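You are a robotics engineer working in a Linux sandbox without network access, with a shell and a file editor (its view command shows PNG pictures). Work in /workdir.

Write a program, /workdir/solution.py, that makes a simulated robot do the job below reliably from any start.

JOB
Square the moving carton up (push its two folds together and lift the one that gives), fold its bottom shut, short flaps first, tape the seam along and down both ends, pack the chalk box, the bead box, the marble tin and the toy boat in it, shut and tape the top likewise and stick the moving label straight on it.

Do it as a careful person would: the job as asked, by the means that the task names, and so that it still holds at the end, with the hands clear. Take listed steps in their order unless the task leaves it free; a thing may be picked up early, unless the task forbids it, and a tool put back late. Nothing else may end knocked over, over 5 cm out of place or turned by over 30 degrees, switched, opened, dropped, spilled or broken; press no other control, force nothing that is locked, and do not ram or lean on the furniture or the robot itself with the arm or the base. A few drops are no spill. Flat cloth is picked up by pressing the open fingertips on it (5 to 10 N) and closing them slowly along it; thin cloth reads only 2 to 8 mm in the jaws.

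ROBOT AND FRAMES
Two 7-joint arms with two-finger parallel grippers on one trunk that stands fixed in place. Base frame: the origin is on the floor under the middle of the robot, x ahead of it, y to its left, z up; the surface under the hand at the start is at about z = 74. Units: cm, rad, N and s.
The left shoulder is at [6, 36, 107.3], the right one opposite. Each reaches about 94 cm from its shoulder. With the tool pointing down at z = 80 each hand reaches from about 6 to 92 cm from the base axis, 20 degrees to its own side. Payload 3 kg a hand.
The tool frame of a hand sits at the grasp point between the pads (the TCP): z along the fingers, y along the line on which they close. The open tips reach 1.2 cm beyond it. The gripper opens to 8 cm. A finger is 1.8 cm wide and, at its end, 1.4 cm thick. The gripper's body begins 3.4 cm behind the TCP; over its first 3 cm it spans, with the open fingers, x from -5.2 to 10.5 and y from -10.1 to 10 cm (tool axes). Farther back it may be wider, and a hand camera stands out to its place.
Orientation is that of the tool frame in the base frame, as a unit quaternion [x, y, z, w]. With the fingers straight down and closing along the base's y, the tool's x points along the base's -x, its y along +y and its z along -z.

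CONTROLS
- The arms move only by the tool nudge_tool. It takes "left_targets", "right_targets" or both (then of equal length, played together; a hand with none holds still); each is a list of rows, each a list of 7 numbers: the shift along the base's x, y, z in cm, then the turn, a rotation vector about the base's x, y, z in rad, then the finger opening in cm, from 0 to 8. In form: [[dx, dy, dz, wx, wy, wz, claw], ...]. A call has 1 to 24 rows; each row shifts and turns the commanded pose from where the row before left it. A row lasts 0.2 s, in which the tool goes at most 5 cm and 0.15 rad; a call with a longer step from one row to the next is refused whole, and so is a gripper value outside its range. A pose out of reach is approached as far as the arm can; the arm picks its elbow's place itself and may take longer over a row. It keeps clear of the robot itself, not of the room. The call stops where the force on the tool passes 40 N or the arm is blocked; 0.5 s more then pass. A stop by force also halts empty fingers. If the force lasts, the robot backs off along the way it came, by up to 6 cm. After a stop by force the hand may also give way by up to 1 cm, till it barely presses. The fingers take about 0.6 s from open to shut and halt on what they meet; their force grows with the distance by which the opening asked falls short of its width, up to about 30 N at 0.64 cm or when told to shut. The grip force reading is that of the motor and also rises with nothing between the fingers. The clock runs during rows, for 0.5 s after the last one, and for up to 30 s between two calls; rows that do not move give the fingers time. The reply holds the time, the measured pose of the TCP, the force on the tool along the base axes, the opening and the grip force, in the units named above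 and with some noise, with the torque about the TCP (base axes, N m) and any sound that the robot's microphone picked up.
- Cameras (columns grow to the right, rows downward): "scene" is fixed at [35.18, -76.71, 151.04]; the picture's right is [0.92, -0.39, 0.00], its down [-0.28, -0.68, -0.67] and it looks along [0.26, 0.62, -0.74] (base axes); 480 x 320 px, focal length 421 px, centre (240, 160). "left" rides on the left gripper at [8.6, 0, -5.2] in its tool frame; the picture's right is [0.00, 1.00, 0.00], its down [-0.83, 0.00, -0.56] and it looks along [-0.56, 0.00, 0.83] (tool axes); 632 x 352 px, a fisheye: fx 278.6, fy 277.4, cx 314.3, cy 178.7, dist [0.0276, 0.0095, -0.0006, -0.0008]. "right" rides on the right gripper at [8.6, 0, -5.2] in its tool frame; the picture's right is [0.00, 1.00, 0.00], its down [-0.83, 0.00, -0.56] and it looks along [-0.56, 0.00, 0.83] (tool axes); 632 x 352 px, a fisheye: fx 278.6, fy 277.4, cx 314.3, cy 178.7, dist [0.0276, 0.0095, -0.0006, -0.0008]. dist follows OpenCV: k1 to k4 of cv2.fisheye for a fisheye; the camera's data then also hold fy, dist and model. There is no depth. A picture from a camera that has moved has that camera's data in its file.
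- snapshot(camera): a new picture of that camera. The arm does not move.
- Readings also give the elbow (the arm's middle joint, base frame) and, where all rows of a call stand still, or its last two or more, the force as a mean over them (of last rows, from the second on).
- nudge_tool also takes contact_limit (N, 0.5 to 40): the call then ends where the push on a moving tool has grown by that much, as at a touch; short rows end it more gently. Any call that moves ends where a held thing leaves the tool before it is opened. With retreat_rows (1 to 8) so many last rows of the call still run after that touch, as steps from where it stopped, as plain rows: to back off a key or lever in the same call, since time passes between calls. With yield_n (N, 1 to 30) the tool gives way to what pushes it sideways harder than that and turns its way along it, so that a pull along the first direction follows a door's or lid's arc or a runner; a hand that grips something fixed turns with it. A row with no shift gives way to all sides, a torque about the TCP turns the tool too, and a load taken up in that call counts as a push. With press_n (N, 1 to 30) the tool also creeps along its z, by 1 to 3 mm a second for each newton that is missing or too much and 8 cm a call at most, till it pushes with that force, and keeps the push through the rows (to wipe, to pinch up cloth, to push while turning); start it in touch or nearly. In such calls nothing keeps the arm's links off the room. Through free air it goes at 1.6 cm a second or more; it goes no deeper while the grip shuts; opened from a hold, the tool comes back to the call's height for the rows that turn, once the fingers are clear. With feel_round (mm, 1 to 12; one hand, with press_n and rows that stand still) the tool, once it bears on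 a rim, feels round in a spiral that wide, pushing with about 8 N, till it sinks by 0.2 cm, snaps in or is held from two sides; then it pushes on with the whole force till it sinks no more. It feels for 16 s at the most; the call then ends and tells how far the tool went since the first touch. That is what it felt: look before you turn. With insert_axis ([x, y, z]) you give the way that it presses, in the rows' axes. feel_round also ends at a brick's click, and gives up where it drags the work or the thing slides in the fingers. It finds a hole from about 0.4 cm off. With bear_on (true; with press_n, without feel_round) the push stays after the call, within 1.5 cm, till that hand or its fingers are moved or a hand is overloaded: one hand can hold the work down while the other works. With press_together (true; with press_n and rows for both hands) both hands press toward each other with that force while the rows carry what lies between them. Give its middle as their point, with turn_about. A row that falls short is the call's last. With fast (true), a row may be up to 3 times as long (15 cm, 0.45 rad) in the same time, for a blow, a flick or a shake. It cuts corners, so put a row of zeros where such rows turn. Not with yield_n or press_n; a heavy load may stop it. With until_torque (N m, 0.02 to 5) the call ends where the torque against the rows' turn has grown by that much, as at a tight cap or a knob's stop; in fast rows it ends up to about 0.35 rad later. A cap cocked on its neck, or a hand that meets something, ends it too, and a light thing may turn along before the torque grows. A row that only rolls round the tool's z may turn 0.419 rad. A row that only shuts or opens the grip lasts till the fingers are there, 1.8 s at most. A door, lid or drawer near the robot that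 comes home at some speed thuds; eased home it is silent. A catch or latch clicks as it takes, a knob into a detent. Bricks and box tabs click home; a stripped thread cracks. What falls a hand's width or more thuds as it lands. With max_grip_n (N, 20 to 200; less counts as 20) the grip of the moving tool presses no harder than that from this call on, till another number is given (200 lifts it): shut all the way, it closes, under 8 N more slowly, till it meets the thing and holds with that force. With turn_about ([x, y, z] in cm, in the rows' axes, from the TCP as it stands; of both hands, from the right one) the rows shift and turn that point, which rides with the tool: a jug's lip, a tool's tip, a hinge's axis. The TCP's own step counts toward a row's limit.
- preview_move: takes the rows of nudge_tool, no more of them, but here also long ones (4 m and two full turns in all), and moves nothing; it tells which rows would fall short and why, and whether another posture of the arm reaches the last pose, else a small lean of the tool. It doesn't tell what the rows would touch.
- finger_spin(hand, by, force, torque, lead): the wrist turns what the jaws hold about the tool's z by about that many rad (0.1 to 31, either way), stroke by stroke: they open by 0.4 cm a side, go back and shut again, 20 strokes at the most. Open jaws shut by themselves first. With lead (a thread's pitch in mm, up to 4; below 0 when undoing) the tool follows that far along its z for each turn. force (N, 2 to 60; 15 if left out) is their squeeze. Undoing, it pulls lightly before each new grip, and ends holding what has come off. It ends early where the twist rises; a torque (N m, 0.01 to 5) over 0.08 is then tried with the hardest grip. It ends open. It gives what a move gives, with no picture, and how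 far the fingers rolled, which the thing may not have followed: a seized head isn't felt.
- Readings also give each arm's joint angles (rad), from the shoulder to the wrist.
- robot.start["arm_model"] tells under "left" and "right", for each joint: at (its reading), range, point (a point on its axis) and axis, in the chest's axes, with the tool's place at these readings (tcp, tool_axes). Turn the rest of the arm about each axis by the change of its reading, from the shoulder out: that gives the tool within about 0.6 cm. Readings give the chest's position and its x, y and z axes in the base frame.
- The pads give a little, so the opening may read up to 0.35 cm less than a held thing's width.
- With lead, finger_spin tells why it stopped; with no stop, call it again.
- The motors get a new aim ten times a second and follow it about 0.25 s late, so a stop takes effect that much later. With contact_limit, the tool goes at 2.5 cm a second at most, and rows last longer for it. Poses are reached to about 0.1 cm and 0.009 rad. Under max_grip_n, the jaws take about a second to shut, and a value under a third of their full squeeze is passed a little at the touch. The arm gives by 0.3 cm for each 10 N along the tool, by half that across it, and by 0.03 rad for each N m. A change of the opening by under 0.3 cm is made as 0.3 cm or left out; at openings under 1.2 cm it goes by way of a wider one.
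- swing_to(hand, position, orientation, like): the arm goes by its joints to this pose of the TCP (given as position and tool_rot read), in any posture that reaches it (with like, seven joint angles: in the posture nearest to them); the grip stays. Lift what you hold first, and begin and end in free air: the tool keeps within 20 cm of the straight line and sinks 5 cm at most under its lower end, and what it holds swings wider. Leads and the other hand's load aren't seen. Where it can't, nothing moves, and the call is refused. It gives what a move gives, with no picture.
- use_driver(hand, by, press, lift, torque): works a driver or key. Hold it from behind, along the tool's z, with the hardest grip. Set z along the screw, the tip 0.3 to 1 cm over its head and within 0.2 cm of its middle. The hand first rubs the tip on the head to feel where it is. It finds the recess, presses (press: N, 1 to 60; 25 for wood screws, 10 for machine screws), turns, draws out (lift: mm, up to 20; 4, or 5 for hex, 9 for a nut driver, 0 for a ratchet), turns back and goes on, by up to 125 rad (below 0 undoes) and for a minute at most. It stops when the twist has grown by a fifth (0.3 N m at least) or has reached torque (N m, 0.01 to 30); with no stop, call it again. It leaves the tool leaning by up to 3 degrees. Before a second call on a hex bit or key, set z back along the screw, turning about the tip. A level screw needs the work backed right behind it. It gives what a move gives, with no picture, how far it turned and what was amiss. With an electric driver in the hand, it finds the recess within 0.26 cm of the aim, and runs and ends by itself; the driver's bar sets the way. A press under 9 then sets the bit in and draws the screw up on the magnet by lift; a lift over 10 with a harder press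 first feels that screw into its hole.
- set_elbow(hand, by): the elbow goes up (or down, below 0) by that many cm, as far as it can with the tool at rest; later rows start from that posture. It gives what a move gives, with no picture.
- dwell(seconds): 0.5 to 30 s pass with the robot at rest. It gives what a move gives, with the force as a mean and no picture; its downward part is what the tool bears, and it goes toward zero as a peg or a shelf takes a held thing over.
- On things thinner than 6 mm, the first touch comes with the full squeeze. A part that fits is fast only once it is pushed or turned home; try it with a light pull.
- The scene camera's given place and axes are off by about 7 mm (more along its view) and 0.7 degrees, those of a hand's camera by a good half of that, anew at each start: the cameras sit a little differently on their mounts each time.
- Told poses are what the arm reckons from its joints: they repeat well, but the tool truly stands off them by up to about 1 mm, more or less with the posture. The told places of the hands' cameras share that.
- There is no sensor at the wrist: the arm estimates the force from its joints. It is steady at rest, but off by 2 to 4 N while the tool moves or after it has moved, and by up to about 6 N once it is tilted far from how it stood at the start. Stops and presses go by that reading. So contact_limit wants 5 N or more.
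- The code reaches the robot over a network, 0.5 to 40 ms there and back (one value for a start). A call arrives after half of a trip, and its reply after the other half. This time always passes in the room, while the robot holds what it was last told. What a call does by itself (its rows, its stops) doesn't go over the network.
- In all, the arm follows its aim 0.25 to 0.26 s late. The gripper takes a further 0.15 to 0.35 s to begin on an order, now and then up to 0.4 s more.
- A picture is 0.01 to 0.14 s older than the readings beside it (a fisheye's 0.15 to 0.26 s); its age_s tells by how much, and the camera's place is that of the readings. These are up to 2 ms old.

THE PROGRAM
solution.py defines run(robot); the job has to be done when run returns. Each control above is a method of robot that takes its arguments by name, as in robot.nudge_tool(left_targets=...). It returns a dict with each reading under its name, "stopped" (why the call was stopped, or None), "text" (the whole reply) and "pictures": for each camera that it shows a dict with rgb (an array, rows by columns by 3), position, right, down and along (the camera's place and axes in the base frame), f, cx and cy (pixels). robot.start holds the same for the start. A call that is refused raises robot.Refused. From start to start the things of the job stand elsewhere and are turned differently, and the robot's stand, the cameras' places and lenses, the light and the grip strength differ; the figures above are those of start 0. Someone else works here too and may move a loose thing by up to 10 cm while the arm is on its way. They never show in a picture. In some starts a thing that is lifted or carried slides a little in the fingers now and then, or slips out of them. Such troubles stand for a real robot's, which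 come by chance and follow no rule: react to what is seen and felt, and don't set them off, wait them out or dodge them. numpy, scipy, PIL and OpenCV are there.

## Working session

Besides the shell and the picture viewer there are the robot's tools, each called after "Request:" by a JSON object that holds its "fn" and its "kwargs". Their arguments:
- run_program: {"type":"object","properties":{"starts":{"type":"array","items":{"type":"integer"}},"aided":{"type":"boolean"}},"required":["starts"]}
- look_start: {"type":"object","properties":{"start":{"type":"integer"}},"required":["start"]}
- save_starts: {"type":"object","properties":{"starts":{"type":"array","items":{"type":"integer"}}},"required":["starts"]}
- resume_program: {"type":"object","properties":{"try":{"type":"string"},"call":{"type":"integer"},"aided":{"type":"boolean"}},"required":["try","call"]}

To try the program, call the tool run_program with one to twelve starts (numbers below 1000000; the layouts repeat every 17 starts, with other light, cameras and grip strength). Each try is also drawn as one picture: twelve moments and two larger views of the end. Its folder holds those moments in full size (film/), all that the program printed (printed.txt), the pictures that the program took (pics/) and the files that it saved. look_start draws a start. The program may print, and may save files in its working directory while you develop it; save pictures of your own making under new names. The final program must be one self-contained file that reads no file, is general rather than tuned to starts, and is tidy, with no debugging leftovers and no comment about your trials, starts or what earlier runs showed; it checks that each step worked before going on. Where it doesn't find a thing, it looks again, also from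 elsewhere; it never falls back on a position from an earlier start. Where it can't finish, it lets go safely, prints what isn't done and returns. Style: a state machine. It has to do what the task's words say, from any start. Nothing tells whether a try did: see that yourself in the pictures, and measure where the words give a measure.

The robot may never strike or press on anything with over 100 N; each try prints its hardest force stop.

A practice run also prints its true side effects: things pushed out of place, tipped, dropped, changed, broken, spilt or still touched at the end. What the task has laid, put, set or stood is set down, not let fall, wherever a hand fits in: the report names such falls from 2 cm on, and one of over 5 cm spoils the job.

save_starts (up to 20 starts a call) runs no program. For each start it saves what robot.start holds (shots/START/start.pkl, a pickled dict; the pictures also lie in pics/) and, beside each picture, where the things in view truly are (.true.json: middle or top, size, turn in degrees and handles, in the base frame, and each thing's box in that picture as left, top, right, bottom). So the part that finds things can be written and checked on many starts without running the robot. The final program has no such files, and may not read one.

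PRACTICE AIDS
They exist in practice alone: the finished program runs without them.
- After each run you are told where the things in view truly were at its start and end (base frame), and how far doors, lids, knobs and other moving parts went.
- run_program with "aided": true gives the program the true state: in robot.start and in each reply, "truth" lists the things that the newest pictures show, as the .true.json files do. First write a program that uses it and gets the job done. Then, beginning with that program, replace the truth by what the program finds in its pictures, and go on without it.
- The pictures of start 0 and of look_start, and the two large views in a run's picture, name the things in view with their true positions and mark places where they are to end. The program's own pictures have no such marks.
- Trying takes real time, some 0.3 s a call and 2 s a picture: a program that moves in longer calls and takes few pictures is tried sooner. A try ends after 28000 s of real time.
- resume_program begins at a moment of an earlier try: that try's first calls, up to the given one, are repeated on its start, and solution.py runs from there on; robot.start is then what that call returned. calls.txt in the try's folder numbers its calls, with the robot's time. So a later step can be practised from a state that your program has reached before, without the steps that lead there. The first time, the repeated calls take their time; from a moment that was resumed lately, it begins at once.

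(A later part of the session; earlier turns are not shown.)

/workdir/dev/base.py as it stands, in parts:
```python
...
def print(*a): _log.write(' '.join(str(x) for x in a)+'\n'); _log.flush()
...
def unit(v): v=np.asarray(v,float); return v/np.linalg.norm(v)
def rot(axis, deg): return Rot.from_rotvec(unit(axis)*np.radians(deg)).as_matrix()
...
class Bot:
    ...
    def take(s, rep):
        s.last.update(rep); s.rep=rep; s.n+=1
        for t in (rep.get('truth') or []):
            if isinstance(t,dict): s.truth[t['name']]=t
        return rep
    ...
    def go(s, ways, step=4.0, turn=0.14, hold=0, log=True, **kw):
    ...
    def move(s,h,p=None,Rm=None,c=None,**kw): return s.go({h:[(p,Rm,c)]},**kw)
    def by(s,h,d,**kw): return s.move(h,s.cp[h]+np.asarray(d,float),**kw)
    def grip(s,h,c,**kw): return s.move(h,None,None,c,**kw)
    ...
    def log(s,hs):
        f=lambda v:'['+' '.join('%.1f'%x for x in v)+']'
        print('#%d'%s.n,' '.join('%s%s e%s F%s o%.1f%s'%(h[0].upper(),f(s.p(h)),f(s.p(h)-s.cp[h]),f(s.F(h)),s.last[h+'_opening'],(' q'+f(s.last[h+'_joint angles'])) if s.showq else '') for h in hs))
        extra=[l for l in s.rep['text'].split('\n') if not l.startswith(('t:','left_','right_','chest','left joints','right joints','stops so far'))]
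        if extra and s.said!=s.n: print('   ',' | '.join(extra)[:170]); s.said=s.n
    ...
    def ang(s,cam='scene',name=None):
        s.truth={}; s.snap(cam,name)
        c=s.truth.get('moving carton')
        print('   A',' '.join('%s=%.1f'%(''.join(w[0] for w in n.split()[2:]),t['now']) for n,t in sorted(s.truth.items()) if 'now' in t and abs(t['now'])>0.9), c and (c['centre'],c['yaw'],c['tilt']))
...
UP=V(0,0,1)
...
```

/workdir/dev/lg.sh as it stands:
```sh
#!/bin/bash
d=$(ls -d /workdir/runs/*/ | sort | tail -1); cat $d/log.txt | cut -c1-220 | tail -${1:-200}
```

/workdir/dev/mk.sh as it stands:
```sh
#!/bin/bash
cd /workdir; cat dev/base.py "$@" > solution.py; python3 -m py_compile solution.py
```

```bash
cd /workdir; tail -3 runs/024_start5/calls.txt; cat > dev/e1.py <<'E'
def run(robot):
    b=Bot(robot); b.claw={L:0,R:0}
    A=unit([-1,1,0]); B=unit([1,1,0])
    pl=b.cp[L].copy(); t0=np.radians(88)
    b.grip(L,8,log=False); b.by(L,8*UP,log=False); b.by(R,1.5*UP,hold=3); b.ang()
    b.take(robot.dwell(seconds=20)); b.ang()
    b.by(R,-1.2*UP,hold=3); b.ang()
    def shear(th):
        t=np.radians(th); return pl+.4*UP-15*(np.cos(t)-np.cos(t0))*A+15.35*(np.sin(t)-np.sin(t0))*B
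    def wall(): return b.truth['moving carton left wall']['now'] if 'moving carton left wall' in b.truth else 180-b.truth['moving carton back wall']['now']
    w=wall()
    b.move(L,shear(w)+8*UP,log=False); b.move(L,shear(w),log=False); b.grip(L,0,log=False)
    b.go({L:[(shear(t),) for t in np.arange(w,135,4)]},step=2,hold=2); b.ang()
    b.take(robot.dwell(seconds=30)); b.log([L]); b.ang()
    b.go({L:[(shear(t),) for t in np.arange(130,88,-4)]},step=2,hold=2); b.ang()
    b.grip(L,8,log=False); b.by(L,8*UP,log=False); b.by(R,1.2*UP,hold=3); b.ang()
    b.take(robot.dwell(seconds=20)); b.ang()
    b.by(R,-1.2*UP,hold=3); b.ang(); w=wall()
    b.move(L,shear(w)+8*UP,log=False); b.move(L,shear(w),log=False); b.grip(L,0,log=False)
    b.move(L,shear(90)); b.ang()
    ax={L:A,R:-A}; P={h:b.cp[h]-5.8*UP for h in ax}; R0={h:b.cR[h].copy() for h in ax}
    def bend(h,a): M=rot(ax[h],a); return P[h]+M@(5.8*UP),M@R0[h]
    b.showq=True
    for a in (20,40,55):
        b.go({h:[bend(h,x) for x in (a-10,a)] for h in ax},hold=2); b.ang('scene','a%d'%a); print('   tq',b.last['left_wrist_torque'],b.last['right_wrist_torque'])
    b.go({h:[bend(h,x) for x in (45,35,25)] for h in ax},hold=2); b.ang()
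    b.go({h:[(None,None,8)] for h in ax},hold=4); b.ang()
E
dev/mk.sh dev/e1.py
```

```text
82 192.7 s nudge_tool
83 193.8 s nudge_tool
84 195.5 s nudge_tool
```

Request:
{"fn": "resume_program", "kwargs": {"try": "024_start5", "call": 84, "aided": true}}

```text
start 5: the program ran to its end; ended at 301 s after 40 calls; force stops 0; side effects: none; picture: runs/025_start5/film.png
truly, at the start (base frame, cm): moving carton middle [53.4, -5.2, 74.2], turned -92.0 degrees; chalk box middle [66.5, 39.9, 76.4], turned 172.0 degrees; moving carton inside top [48.9, -5.1, 81.8], turned -92.0 degrees; bead box middle [44.7, 33.2, 76.8], turned 172.0 degrees; marble tin middle [54.9, 32.6, 76.8], turned 85.0 degrees; toy boat middle [51.0, 41.6, 77.0], turned 171.0 degrees; moving label middle [63.4, -58.9, 82.6], turned -91.0 degrees; moving carton back top flap middle [61.8, -20.5, 75.1], turned to 0.0 degrees (shut 90.0, open 0.0); moving carton back wall middle [52.9, -20.2, 75.1], turned to 178.0 degrees (shut 90.0, open 0.0); red tape gun middle [56.6, -42.5, 78.0], turned -1.0 degrees; moving carton back bottom flap middle [44.0, -20.0, 75.1], turned to 0.0 degrees (shut 90.0, open 0.0); moving carton front top flap middle [62.2, -5.5, 74.2], turned to 0.0 degrees (shut 90.0, open 0.0); small yellow play board middle [56.1, 31.1, 74.5], turned 85.0 degrees; moving carton left top flap middle [62.0, -2.0, 74.8], turned to 0.0 degrees (shut 90.0, open 0.0); moving carton left wall middle [53.5, -1.7, 74.8], turned to 2.0 degrees (shut 90.0, open 0.0); small brown play board middle [56.6, -51.0, 74.5], turned -91.0 degrees
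truly, at the end (base frame, cm): moving carton middle [47.5, -6.2, 86.6], turned -46.0 degrees; chalk box middle [66.5, 39.9, 76.4], turned 172.0 degrees; moving carton inside top [53.0, -0.8, 91.1], turned -46.0 degrees; bead box middle [44.7, 33.2, 76.8], turned 172.0 degrees; marble tin middle [54.9, 32.6, 76.8], turned 85.0 degrees; toy boat middle [51.0, 41.6, 77.0], turned 171.0 degrees; moving label middle [63.4, -58.9, 82.6], turned -91.0 degrees; moving carton back bottom flap middle [59.6, 5.8, 95.2], turned to -25.1 degrees (shut 90.0, open 0.0); moving carton front bottom flap middle [46.4, -7.3, 95.2], turned to -25.4 degrees (shut 90.0, open 0.0); moving carton right bottom flap middle [60.8, -8.8, 95.1], turned to -0.0 degrees (shut 90.0, open 0.0); moving carton left bottom flap middle [45.2, 7.2, 95.1], turned to -0.0 degrees (shut 90.0, open 0.0); moving carton back wall middle [58.4, 4.6, 86.6], turned to 89.6 degrees (shut 90.0, open 0.0); moving carton right wall middle [60.8, -8.8, 86.6], turned to 90.4 degrees (shut 90.0, open 0.0); moving carton left wall middle [45.2, 7.2, 86.6], turned to 90.4 degrees (shut 90.0, open 0.0); moving carton front top flap middle [47.5, -6.2, 77.8], turned to -0.1 degrees (shut 90.0, open 0.0); moving carton back top flap middle [58.4, 4.6, 77.8], turned to 0.5 degrees (shut 90.0, open 0.0)
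truly, parts that move: moving carton back top flap turns from 90 (shut) to 0 (open) degrees: 0 at the start, 0 to 1.7 on the way, 0.5 at the end; moving carton back wall turns from 90 (shut) to 0 (open) degrees: 178 at the start, 45 to 178 on the way, 89.6 at the end; moving carton back bottom flap turns from 90 (shut) to 0 (open) degrees: 0 at the start, -54.5 to 1.1 on the way, -25.1 at the end; moving carton front top flap turns from 90 (shut) to 0 (open) degrees: 0 at the start, -0.9 to 0.9 on the way, -0.1 at the end; moving carton left top flap turns from 90 (shut) to 0 (open) degrees: 0 at the start, 0 to 0 on the way, 0 at the end; moving carton left wall turns from 90 (shut) to 0 (open) degrees: 2 at the start, 2 to 135 on the way, 90.4 at the end; moving carton front bottom flap turns from 90 (shut) to 0 (open) degrees: -0.1 at the start, -54.2 to 0.6 on the way, -25.4 at the end; moving carton right bottom flap turns from 90 (shut) to 0 (open) degrees: -0 at the start, -0 to -0 on the way, -0 at the end
```

```bash
cd /workdir; dev/lg.sh
```

```text
#3 R[51.9 -10.5 98.3] e[0.0 -0.0 0.0] F[1.4 1.4 0.5] o0.3
   A bw=93.0 fbf=-2.3 lw=87.0 rw=87.0 ([47.5, -6.5, 88.2], -45.0, 93)
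   A bw=93.0 fbf=-2.3 lw=87.0 rw=87.0 ([47.5, -6.5, 88.2], -45.0, 93)
#7 R[51.9 -10.5 97.2] e[0.0 -0.0 0.0] F[0.8 1.5 1.2] o0.3
   A bw=93.2 lw=86.8 rw=86.8 ([47.6, -6.4, 87.0], -45.0, 91)
#12 L[43.9 12.9 97.3] e[0.0 0.1 -0.0] F[3.1 4.9 0.9] o0.3
   A bw=46.5 lw=133.5 rw=133.5 ([47.5, -6.5, 87.0], -44.0, 91)
#14 L[43.9 12.9 97.3] e[0.0 0.1 -0.0] F[3.1 5.2 0.8] o0.3
   A bw=46.7 lw=133.3 rw=133.3 ([47.5, -6.5, 87.0], -44.0, 91)
#16 L[54.5 8.5 97.4] e[0.0 0.0 -0.0] F[0.8 2.5 0.6] o0.3
   A bw=90.8 lw=89.2 rw=89.2 ([47.6, -6.4, 87.0], -45.0, 91)
#20 R[51.9 -10.5 98.3] e[0.0 -0.0 -0.0] F[0.3 1.6 -1.3] o0.3
   A bw=91.2 fbf=-2.2 lw=88.8 rw=88.8 ([47.5, -6.5, 88.1], -45.0, 93)
   A bw=91.2 fbf=-2.2 lw=88.8 rw=88.8 ([47.5, -6.6, 88.1], -45.0, 93)
#24 R[51.9 -10.5 97.2] e[0.0 0.0 0.1] F[0.3 0.8 2.1] o0.3
   A bw=91.9 lw=88.1 rw=88.1 ([47.6, -6.4, 87.0], -45.0, 91)
#29 L[54.5 8.5 97.3] e[-0.0 0.0 -0.0] F[3.1 1.5 1.2] o0.3
   A bbf=1.0 bw=90.7 lw=89.3 rw=89.3 ([47.6, -6.4, 87.0], -45.0, 91)
#31 L[55.8 9.8 97.0] e[-0.1 -0.1 0.0] F[-2.5 -2.6 2.5] o0.3 q[2.4 -0.6 -1.9 2.0 -0.3 1.1 -0.1] R[50.5 -11.9 96.9] e[0.0 0.0 0.1] F[4.3 3.9 1.1] o0.3 q[2.0 -1.0 -1.5 2.5 -1.3 0.9 -1.0]
   A bbf=-18.4 bw=89.2 fbf=-19.5 lw=90.8 rw=90.8 ([47.5, -6.5, 86.9], -46.0, 91)
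   tq [0.2, -0.15, -0.09] [-0.44, 0.21, -0.3]
#33 L[56.9 11.0 96.0] e[-0.2 -0.1 0.0] F[-3.1 -2.0 0.3] o0.3 q[2.4 -0.9 -1.9 1.9 -0.2 1.2 -0.3] R[49.3 -13.1 95.9] e[0.0 0.1 0.1] F[4.2 4.9 0.4] o0.3 q[1.8 -1.1 -1.6 2.6 -1.9 0.6 -0.8]
   A bbf=-39.3 bw=88.6 fbf=-39.7 lw=91.4 rw=91.4 ([47.4, -6.6, 86.8], -46.0, 90)
   tq [0.01, -0.34, -0.04] [-0.29, 0.05, -0.35]
#35 L[57.7 11.7 94.9] e[-0.2 -0.2 0.0] F[-2.0 -4.0 1.1] o0.3 q[2.4 -1.1 -1.9 1.8 -0.1 1.3 -0.3] R[48.6 -13.7 94.7] e[0.1 0.1 0.1] F[4.2 7.2 1.3] o0.3 q[1.8 -1.3 -1.7 2.6 -2.4 0.5 -0.5]
   A bbf=-54.5 bw=87.8 fbf=-54.2 lw=92.2 rw=92.2 ([47.4, -6.6, 86.7], -47.0, 90)
   tq [0.07, -0.51, -0.16] [-0.49, 0.08, -0.65]
#37 L[56.2 10.2 96.8] e[-0.0 -0.0 -0.0] F[-1.9 -2.7 0.6] o0.3 q[2.4 -0.7 -1.9 2.0 -0.3 1.1 -0.2] R[50.1 -12.2 96.6] e[-0.0 0.0 -0.0] F[1.4 2.9 0.7] o0.3 q[1.9 -1.0 -1.5 2.5 -1.4 0.7 -1.0]
   A bbf=-24.7 bw=89.0 fbf=-25.9 lw=91.0 rw=91.0 ([47.5, -6.5, 86.9], -46.0, 91)
#39 L[56.2 10.3 96.8] e[0.0 0.0 -0.0] F[-0.3 1.7 -0.5] o8.0 q[2.4 -0.7 -1.9 2.0 -0.3 1.1 -0.2] R[50.2 -12.3 96.6] e[0.0 -0.0 0.0] F[0.8 1.3 0.5] o8.0 q[1.9 -1.0 -1.5 2.5 -1.4 0.7 -1.0]
   A bbf=-25.1 bw=89.6 fbf=-25.4 lw=90.4 rw=90.4 ([47.5, -6.2, 86.6], -46.0, 90)
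```

```bash
cd /workdir; ls; ls dev runs; cat dev/base.py
```

```text
__pycache__
dev
pics
runs
shots
solution.py
start0
tmp
dev:
base.py
e1.py
e2.py
lg.sh
mk.sh
mont.py
reach1.py
reach2.py
tools.py

runs:
002_start1
003_start0
004_start0
005_start0
006_start5
007_start5
008_start5
009_start5
010_start5
011_start5
012_start5
013_start5
014_start5
015_start5
016_start5
017_start5
018_start5
019_start5
020_start5
021_start5
022_start5
023_start5
024_start5
025_start5
import numpy as np, cv2, pickle, json
from scipy.spatial.transform import Rotation as Rot
np.set_printoptions(precision=2, suppress=True, linewidth=200)
_log=open('log.txt','w')
def print(*a): _log.write(' '.join(str(x) for x in a)+'\n'); _log.flush()
DOWN = np.diag([-1.0, 1.0, -1.0])
def V(*a): return np.array(a, float)
def unit(v): v=np.asarray(v,float); return v/np.linalg.norm(v)
def rot(axis, deg): return Rot.from_rotvec(unit(axis)*np.radians(deg)).as_matrix()
def Rx(d): return rot([1,0,0],d)
def Ry(d): return rot([0,1,0],d)
def Rz(d): return rot([0,0,1],d)
def frame(z, y=None, x=None):
    z=unit(z)
    if y is not None:
        y=unit(np.asarray(y,float)-z*np.dot(y,z)); x=np.cross(y,z)
    else:
        x=unit(np.asarray(x,float)-z*np.dot(x,z)); y=np.cross(z,x)
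    return np.column_stack([x,y,z])
L,R='left','right'
class Bot:
    def __init__(s, robot):
        s.r=robot; s.last=dict(robot.start); s.n=-1; s.said=-1; s.showq=False
        s.claw={h: min(8.0,max(0.0,s.last[h+'_opening'])) for h in (L,R)}
        s.truth={}
        s.take(robot.start); s.cp={}; s.cR={}; s.sync(L); s.sync(R)
    def sync(s,h): s.cp[h]=s.p(h); s.cR[h]=s.R(h)
    def take(s, rep):
        s.last.update(rep); s.rep=rep; s.n+=1
        for t in (rep.get('truth') or []):
            if isinstance(t,dict): s.truth[t['name']]=t
        return rep
    def p(s,h): return np.array(s.last[h+'_position'],float)
    def R(s,h): return Rot.from_quat(s.last[h+'_tool_rot']).as_matrix()
    def F(s,h): return np.array(s.last[h+'_force'],float)
    def rows(s,h,way,step,turn):
        p,Rm,c=s.cp[h],s.cR[h],s.claw[h]; segs=[]
        for w in way:
            q=p if w[0] is None else np.asarray(w[0],float); Q=Rm if len(w)<2 or w[1] is None else w[1]
            d=c if len(w)<3 or w[2] is None else w[2]
            rv=Rot.from_matrix(Q@Rm.T).as_rotvec()
            n=max(1,int(np.ceil(max(np.linalg.norm(q-p)/step,np.linalg.norm(rv)/turn))))
            segs.append((q-p,rv,d,n)); p,Rm,c=q,Q,d
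        return segs
    def go(s, ways, step=4.0, turn=0.14, hold=0, log=True, **kw):
        segs={h:s.rows(h,w,step,turn) for h,w in ways.items()}
        m=max(len(x) for x in segs.values()); out={h:[] for h in segs}
        for i in range(m):
            n=max(x[i][3] for x in segs.values() if i<len(x))
            for h,x in segs.items():
                if i<len(x): dp,rv,c,_=x[i]
                else: dp,rv,c=np.zeros(3),np.zeros(3),x[-1][2]
                out[h]+= [[*map(float,dp/n),*map(float,rv/n),float(c)]]*n
        for h in out: out[h]+=[[0,0,0,0,0,0,out[h][-1][6]]]*hold
        N=len(next(iter(out.values())))
        for a in range(0,N,24):
            rep=s.take(s.r.nudge_tool(**{h+'_targets':r[a:a+24] for h,r in out.items()},**kw))
            loose=rep['stopped'] or 'out of reach' in rep['text'] or 'press_n' in kw or 'yield_n' in kw
            for h in out:
                s.claw[h]=out[h][a:a+24][-1][6]
                for r in out[h][a:a+24]:
                    s.cp[h]=s.cp[h]+r[:3]; s.cR[h]=Rot.from_rotvec(r[3:6]).as_matrix()@s.cR[h]
                if loose: s.sync(h)
            if rep['stopped']: break
        if log: s.log(list(ways))
        return rep
    def move(s,h,p=None,Rm=None,c=None,**kw): return s.go({h:[(p,Rm,c)]},**kw)
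    def by(s,h,d,**kw): return s.move(h,s.cp[h]+np.asarray(d,float),**kw)
    def grip(s,h,c,**kw): return s.move(h,None,None,c,**kw)
    def swing(s,h,p,Rm,like=None):
        kw={} if like is None else {'like':list(map(float,like))}
        rep=s.take(s.r.swing_to(hand=h,position=list(map(float,p)),orientation=list(map(float,Rot.from_matrix(Rm).as_quat())),**kw)); s.sync(h); s.log([h]); return rep
    def log(s,hs):
        f=lambda v:'['+' '.join('%.1f'%x for x in v)+']'
        print('#%d'%s.n,' '.join('%s%s e%s F%s o%.1f%s'%(h[0].upper(),f(s.p(h)),f(s.p(h)-s.cp[h]),f(s.F(h)),s.last[h+'_opening'],(' q'+f(s.last[h+'_joint angles'])) if s.showq else '') for h in hs))
        extra=[l for l in s.rep['text'].split('\n') if not l.startswith(('t:','left_','right_','chest','left joints','right joints','stops so far'))]
        if extra and s.said!=s.n: print('   ',' | '.join(extra)[:170]); s.said=s.n
    def snap(s,c,name=None):
        rep=s.take(s.r.snapshot(camera=c)); pic=rep['pictures'][c]
        if name:
            cv2.imwrite(name+'.png',pic['rgb'][:,:,::-1]); pickle.dump({'pic':pic,'state':{k:v for k,v in s.last.items() if k not in('pictures',)}},open(name+'.pkl','wb'))
        return pic
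    def ang(s,cam='scene',name=None):
        s.truth={}; s.snap(cam,name)
        c=s.truth.get('moving carton')
        print('   A',' '.join('%s=%.1f'%(''.join(w[0] for w in n.split()[2:]),t['now']) for n,t in sorted(s.truth.items()) if 'now' in t and abs(t['now'])>0.9), c and (c['centre'],c['yaw'],c['tilt']))
    def tell(s,*keys):
        for n,t in s.truth.items():
            if any(k in n for k in keys): print('   T',n,{k:v for k,v in t.items() if k not in('name','box','moves','shut_open')})
CAM=V(8.6,0,-5.2); CAMR=np.column_stack([[0,1,0],unit([-0.827,0,-0.562]),unit([-0.562,0,0.827])])
def look_pose(eye, target, up):
    a=unit(np.asarray(target,float)-eye); C=frame(a,y=up); Rm=C@CAMR.T
    return np.asarray(eye,float)-Rm@CAM, Rm
def project(pic, P):
    P=np.asarray(P,float); d=P-pic['position']; x,y,z=d@pic['right'],d@pic['down'],d@pic['along']
    if pic.get('model')=='fisheye':
        r=np.hypot(x,y)+1e-9; th=np.arctan2(r,z); k=pic['dist']; t2=th*th
        s=th*(1+t2*(k[0]+t2*(k[1]+t2*(k[2]+t2*k[3]))))/r
        return np.stack([pic['cx']+pic['f']*s*x, pic['cy']+pic['fy']*s*y],-1)
    return np.stack([pic['cx']+pic['f']*x/z, pic['cy']+pic.get('fy',pic['f'])*y/z],-1)
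def ray(pic, uv):
    uv=np.asarray(uv,float); a=(uv[...,0]-pic['cx'])/pic['f']; b=(uv[...,1]-pic['cy'])/pic.get('fy',pic['f'])
    if pic.get('model')=='fisheye':
        rd=np.hypot(a,b)+1e-12; th=rd.copy(); k=pic['dist']
        for _ in range(8):
            t2=th*th; th=rd/(1+t2*(k[0]+t2*(k[1]+t2*(k[2]+t2*k[3]))))
        a,b,c=a*np.sin(th)/rd,b*np.sin(th)/rd,np.cos(th)
    else: c=np.ones_like(a)
    d=a[...,None]*pic['right']+b[...,None]*pic['down']+c[...,None]*pic['along']
    return d/np.linalg.norm(d,axis=-1,keepdims=True)
def on_z(pic,uv,z):
    d=ray(pic,uv); return pic['position']+d*((z-pic['position'][2])/d[...,2])[...,None]
def axis_turn(a,t):
    K=np.array([[0,-a[2],a[1]],[a[2],0,-a[0]],[-a[1],a[0],0]]); return np.eye(3)+np.sin(t)*K+(1-np.cos(t))*K@K
class Kin:
    def __init__(s,m,chest=(0,0,107.3)):
        s.q0=np.array(m['at']); s.lo,s.hi=np.array(m['range']).T; s.pt=np.array(m['point'])+chest
        s.ax=np.array([unit(a) for a in m['axis']]); s.tcp=np.array(m['tcp'])+chest
        s.R0=Rot.from_matrix(np.array(m['tool_axes']).T).as_matrix()
    def fk(s,q):
        Rm=np.eye(3); t=np.zeros(3); P=np.zeros((7,3)); A=np.zeros((7,3))
        for i in range(7):
            P[i]=Rm@s.pt[i]+t; A[i]=Rm@s.ax[i]; Q=axis_turn(s.ax[i],q[i]-s.q0[i])
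            t=Rm@(s.pt[i]-Q@s.pt[i])+t; Rm=Rm@Q
        return Rm@s.tcp+t,Rm@s.R0,P,A
    def ik(s,p,Rm,q,it=60,centre=0.0):
        q=np.array(q,float)
        for k in range(it):
            x,X,P,A=s.fk(q); e=np.r_[(p-x)/30,Rot.from_matrix(Rm@X.T).as_rotvec()]; n=np.linalg.norm(e)
            if n<2e-3 and (centre==0 or k>it-8): return q
            J=np.vstack([np.cross(A,x-P).T/30,A.T]); Ji=J.T@np.linalg.inv(J@J.T+2e-3*np.eye(6))
            dq=Ji@(e*min(1,0.4/max(n,1e-9)))
            if centre and k<=it-8:
                g=np.maximum(0,0.6-(q-s.lo))-np.maximum(0,0.6-(s.hi-q)); dq+=centre*(g-Ji@(J@g))
            q=np.clip(q+dq,s.lo+0.02,s.hi-0.02)
        return None
    def margin(s,q): return float(np.min(np.minimum(q-s.lo,s.hi-q)))
    def follow(s,poses,q,centre=0.3):
        out=[]
        for p,Rm in poses:
            q=s.ik(p,Rm,q,20,centre)
            if q is None: return None
            out.append(q)
        return np.array(out)
def gun(roller,t,n,phi,flip=False,pitch=0):
    gz=np.cross(-n,-t); G=rot(gz,-phi)@np.column_stack([-n,-t,gz])
    return roller-G@V(19,-4.7,0), G@Ry(-pitch)@(Rz(180) if flip else np.eye(3))@DOWN
UP=V(0,0,1)
def press_pose(P,n,u,tau):
    t=np.radians(tau); Rm=frame(-n*np.cos(t)+u*np.sin(t),x=n*np.sin(t)+u*np.cos(t))
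    return P-Rm@V(-.9*np.sign(tau),0,1.2),Rm
def carton(b,cam='scene',name=None):
    b.ang(cam,name); b.tell('carton inside')
QLO=V(-2.86,-1.73,-2.86,0.1,-2.86,-0.58,-3.65); QHI=V(2.86,1.73,2.86,3.04,2.86,3.12,2.08)
SH=V(6,-36,107.3); MIR={L:V(1,-1,1),R:V(1,1,1)}
def mirror(h,p,Rm): m=MIR[h]; return p*m,Rm*np.outer(m,m)
def _rz(a):
    c,s=np.cos(a),np.sin(a); o=np.zeros_like(c); return np.moveaxis(np.array([[c,-s,o],[s,c,o],[o,o,o+1]]),(0,1),(-2,-1))
def _ry(a):
    c,s=np.cos(a),np.sin(a); o=np.zeros_like(c); return np.moveaxis(np.array([[c,o,s],[o,o+1,o],[-s,o,c]]),(0,1),(-2,-1))
ELB,FORE,TOOL=V(8.25,0,31.6),V(-8.25,0,38.4),V(-8.8,0,20.7)
def all_ik(h,p,Rm,n=120):
    p,Rm=mirror(h,p,Rm); q7=np.linspace(QLO[6],QHI[6],n); R6=Rm@_rz(-q7); W=p-SH-R6@TOOL
    c=((W*W).sum(1)-ELB@ELB-FORE@FORE)/(2*np.linalg.norm(ELB)*np.linalg.norm(FORE))
    with np.errstate(invalid='ignore',divide='ignore'):
        q4=.467+np.arccos(c); W4=_ry(-q4)@ELB+FORE; W6=np.einsum('nji,nj->ni',R6,W); s5=np.arcsin(-W6[:,1]/W4[:,0]); out=[]
        for q5 in (s5,(2*np.pi-s5)%(2*np.pi)-np.pi):
            q6=(np.arctan2(W4[:,0]*np.cos(q5),W4[:,2])-np.arctan2(W6[:,0],W6[:,2])+2)%(2*np.pi)-2
            R3=R6@_ry(-q6)@_rz(-q5)@_ry(-q4)
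            for sg in (1,-1):
                out.append(np.stack([np.arctan2(sg*R3[:,1,2],sg*R3[:,0,2]),sg*np.arccos(R3[:,2,2]),np.arctan2(sg*R3[:,2,1],-sg*R3[:,2,0]),q4,q5,q6,q7],1))
        Q=np.concatenate(out); return Q[((Q>QLO)&(Q<QHI)).all(1)]
def fk(q):
    q=np.asarray(q,float); R1=_rz(q[...,0]); R2=R1@_ry(q[...,1]); R3=R2@_rz(q[...,2]); R4=R3@_ry(q[...,3]); R5=R4@_rz(q[...,4]); R6=R5@_ry(q[...,5])
    E=SH+R3@ELB; W=E+R4@FORE; return W+R6@TOOL,R6@_rz(q[...,6]),E,W,(R1,R2,R3,R4,R5,R6)
def margin(Q): return np.minimum(Q-QLO,QHI-Q).min(-1)
def dense(poses,step=4,turn=.25):
    out=[poses[0][:2]]
    for a,b in zip(poses,poses[1:]):
        p,A,q,B=a[0],a[1],b[0],b[1]
        rv=Rot.from_matrix(B@A.T).as_rotvec(); n=max(1,int(np.ceil(max(np.linalg.norm(q-p)/step,np.linalg.norm(rv)/turn))))
        out+=[(p+(q-p)*i/n,Rot.from_rotvec(rv*i/n).as_matrix()@A) for i in range(1,n+1)]
    return out
def follow(h,Q,poses):
    """Joint paths (steps x N x 7) that the arm takes along the poses from the postures Q, and their worst miss."""
    out=[]; miss=np.zeros(len(Q))
    for p,Rm in dense(poses,3,.12):
        p,Rm=mirror(h,p,Rm)
        for it in range(3):
            x,X,E,W,(R1,R2,R3,R4,R5,R6)=fk(Q)
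            e=np.c_[(p-x)/30,Rot.from_matrix(Rm@X.transpose(0,2,1)).as_rotvec()]
            if it==2: miss=np.maximum(miss,np.linalg.norm(e,axis=1)); break
            A=np.stack([R1[...,2],R2[...,1],R3[...,2],R4[...,1],R5[...,2],R6[...,1],R6[...,2]],1); S=np.broadcast_to(SH,E.shape)
            Jt=np.concatenate([np.cross(A,x[:,None]-np.stack([S,S,S,E,W,W,x],1))/30,A],2)
            Q=Q+(Jt@np.linalg.solve(Jt.transpose(0,2,1)@Jt+1e-4*np.eye(6),e[...,None]))[...,0]
        out.append(Q)
    return np.array(out),miss
def postures(h,poses,n=120):
    Q=all_ik(h,*poses[0][:2],n)
    if not len(Q): return None
    T,miss=follow(h,Q,poses); m=margin(T).min(0)-20*miss
    _,_,E,W,_=fk(T); side=-1
    low=np.minimum(E[...,2].min(0)-92,W[...,2].min(0)-86)/20; inner=((side*E[...,1]).min(0)-18)/20
    score=np.minimum(np.minimum(m,low),inner); o=np.argsort(-score)
    return score[o],T[:,o]
def enter(b,h,poses):
    s,T=postures(h,poses); q=np.array(b.last[h+'_joint angles'])
    i=np.argmax(np.minimum(s,.4)-.03*np.abs(T[0]-q).sum(1)); print('   plan',h,'%.2f'%s[i],T[0,i],T[-1,i])
    b.swing(h,*poses[0][:2],like=T[0,i])
```

```bash
cd /workdir; cat dev/e1.py; cat dev/mk.sh dev/lg.sh; cat dev/mont.py; cat dev/tools.py
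```

```text
def run(robot):
    b=Bot(robot); b.claw={L:0,R:0}
    A=unit([-1,1,0]); B=unit([1,1,0])
    pl=b.cp[L].copy(); t0=np.radians(88)
    b.grip(L,8,log=False); b.by(L,8*UP,log=False); b.by(R,1.5*UP,hold=3); b.ang()
    b.take(robot.dwell(seconds=20)); b.ang()
    b.by(R,-1.2*UP,hold=3); b.ang()
    def shear(th):
        t=np.radians(th); return pl+.4*UP-15*(np.cos(t)-np.cos(t0))*A+15.35*(np.sin(t)-np.sin(t0))*B
    def wall(): return b.truth['moving carton left wall']['now'] if 'moving carton left wall' in b.truth else 180-b.truth['moving carton back wall']['now']
    w=wall()
    b.move(L,shear(w)+8*UP,log=False); b.move(L,shear(w),log=False); b.grip(L,0,log=False)
    b.go({L:[(shear(t),) for t in np.arange(w,135,4)]},step=2,hold=2); b.ang()
    b.take(robot.dwell(seconds=30)); b.log([L]); b.ang()
    b.go({L:[(shear(t),) for t in np.arange(130,88,-4)]},step=2,hold=2); b.ang()
    b.grip(L,8,log=False); b.by(L,8*UP,log=False); b.by(R,1.2*UP,hold=3); b.ang()
    b.take(robot.dwell(seconds=20)); b.ang()
    b.by(R,-1.2*UP,hold=3); b.ang(); w=wall()
    b.move(L,shear(w)+8*UP,log=False); b.move(L,shear(w),log=False); b.grip(L,0,log=False)
    b.move(L,shear(90)); b.ang()
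    ax={L:A,R:-A}; P={h:b.cp[h]-5.8*UP for h in ax}; R0={h:b.cR[h].copy() for h in ax}
    def bend(h,a): M=rot(ax[h],a); return P[h]+M@(5.8*UP),M@R0[h]
    b.showq=True
    for a in (20,40,55):
        b.go({h:[bend(h,x) for x in (a-10,a)] for h in ax},hold=2); b.ang('scene','a%d'%a); print('   tq',b.last['left_wrist_torque'],b.last['right_wrist_torque'])
    b.go({h:[bend(h,x) for x in (45,35,25)] for h in ax},hold=2); b.ang()
    b.go({h:[(None,None,8)] for h in ax},hold=4); b.ang()
#!/bin/bash
cd /workdir; cat dev/base.py "$@" > solution.py; python3 -m py_compile solution.py
#!/bin/bash
d=$(ls -d /workdir/runs/*/ | sort | tail -1); cat $d/log.txt | cut -c1-220 | tail -${1:-200}
import cv2,numpy as np,sys,glob,os
# usage: mont.py rundir cols scale name[:flip][@x0,y0,x1,y1] ...
d=sys.argv[1]
if not os.path.isdir(d): d=sorted(glob.glob('/workdir/runs/*'),key=os.path.getmtime)[-1] if d=='last' else glob.glob('/workdir/runs/%s_*'%d)[0]
cols=int(sys.argv[2]); sc=float(sys.argv[3]); ims=[]
for n in sys.argv[4:]:
    crop=None
    if '@' in n: n,c=n.split('@'); crop=list(map(int,c.split(',')))
    fl=n.endswith(':f'); n=n.split(':')[0]
    for f in sorted(glob.glob(os.path.join(d,n+'.png'))):
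        im=cv2.imread(f)
        if crop: im=im[crop[1]:crop[3],crop[0]:crop[2]]
        if fl: im=im[::-1,::-1]
        im=cv2.resize(im,None,fx=sc,fy=sc,interpolation=cv2.INTER_CUBIC if sc>1 else cv2.INTER_AREA)
        cv2.putText(im,os.path.basename(f)[:-4],(4,16),0,0.55,(255,255,0),1,cv2.LINE_AA); ims.append(im)
H=max(i.shape[0] for i in ims); W=max(i.shape[1] for i in ims); rows=-(-len(ims)//cols)
out=np.zeros((rows*H,cols*W,3),np.uint8)
for k,i in enumerate(ims): out[k//cols*H:k//cols*H+i.shape[0],k%cols*W:k%cols*W+i.shape[1]]=i
cv2.imwrite('/workdir/tmp/m.png',out); print(d,out.shape)
import sys,glob,os; sys.path.insert(0,'/workdir/dev')
_cwd=os.getcwd(); os.chdir('/workdir/tmp')
from base import *
os.chdir(_cwd)
from builtins import print
def rundir(d): return sorted(glob.glob('/workdir/runs/*'),key=os.path.getmtime)[-1] if d=='last' else glob.glob('/workdir/runs/%s_*'%d)[0]
def load(d,n): return pickle.load(open(rundir(d)+'/'+n+'.pkl','rb'))
def ortho(pic,o,u,v,ur,vr,res,grid=1):
    U,W=np.meshgrid(np.arange(ur[0],ur[1],1/res),np.arange(vr[1],vr[0],-1/res))
    P=np.asarray(o,float)+U[...,None]*np.asarray(u,float)+W[...,None]*np.asarray(v,float)
    uv=project(pic,P).astype(np.float32); im=cv2.remap(pic['rgb'][:,:,::-1].copy(),uv[...,0],uv[...,1],cv2.INTER_CUBIC)
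    if grid:
        ov=im.copy()
        for a in np.arange(np.ceil(ur[0]/grid)*grid,ur[1],grid):
            x=int(round((a-ur[0])*res)); cv2.line(ov,(x,0),(x,im.shape[0]),(255,255,0),1); cv2.putText(im,'%g'%a,(x+1,10),0,0.35,(255,0,0),1); cv2.putText(ov,'%g'%a,(x+1,10),0,0.35,(255,0,0),1)
        for a in np.arange(np.ceil(vr[0]/grid)*grid,vr[1],grid):
            y=int(round((vr[1]-a)*res)); cv2.line(ov,(0,y),(im.shape[1],y),(255,255,0),1); cv2.putText(im,'%g'%a,(0,y-1),0,0.35,(255,0,0),1); cv2.putText(ov,'%g'%a,(0,y-1),0,0.35,(255,0,0),1)
        im=cv2.addWeighted(im,0.75,ov,0.25,0)
    return im
def tri(obs):
    A=np.zeros((3,3)); B=np.zeros(3)
    for pic,uv in obs:
        d=ray(pic,np.array(uv,float)); M=np.eye(3)-np.outer(d,d); A+=M; B+=M@pic['position']
    return np.linalg.solve(A,B)
def save(im): cv2.imwrite('/workdir/tmp/m.png',im); print(im.shape)
_st=pickle.load(open('/workdir/shots/0/start.pkl','rb'))
KIN={h:Kin(_st['arm_model'][h]) for h in (L,R)}
def explore(h,poses,n=30,seed=0,show=6):
    k=KIN[h]; rng=np.random.default_rng(seed); poses=dense(poses); res=[]
    for i in range(n):
        q=k.q0 if i==0 else rng.uniform(k.lo,k.hi)*0.7+0.3*k.q0
        q=k.ik(*poses[0],q,80,0.3)
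        if q is None: continue
        Q=k.follow(poses,q)
        if Q is None: continue
        P=np.array([k.fk(x)[2] for x in Q])
        res.append((min(k.margin(x) for x in Q),Q[0],Q[-1],P[:,3,2].min(),P[:,4,2].min(),P[0,3]))
    res.sort(key=lambda r:-r[0]); seen=[]
    for r in res:
        if any(np.abs(r[1]-s).max()<0.5 for s in seen): continue
        seen.append(r[1]); print('m%.2f'%r[0],r[1],'->',r[2],'minz elbow %.0f wrist %.0f'%r[3:5],'elbow',r[5].round())
        if len(seen)>=show: break
    if not res: print('none')
def gun(roller,t,n,phi,flip=False,pitch=0):
    gz=np.cross(-n,-t); G=rot(gz,-phi)@np.column_stack([-n,-t,gz])
    return roller-G@V(19,-4.7,0), G@Ry(-pitch)@(Rz(180) if flip else np.eye(3))@DOWN
def show(tag,h,poses,k=1):
    r=postures(h,poses)
    if r is None: print(tag,h,'none'); return
    s,T=r; seen=[]
    for i in range(len(s)):
        if any(np.abs(T[0,i]-x).max()<1.2 for x in seen): continue
        seen.append(T[0,i]); _,_,E,W,_=fk(T[:,i]); f=lambda v:'['+' '.join('%4.1f'%x for x in v)+']'
        print(tag,h[0],'s%5.2f'%s[i],f(T[0,i]),'->',f(T[-1,i]),'E',E[0].round(),E[-1].round(),'Wz %.0f'%W[:,2].min())
        if len(seen)>=k: break
```

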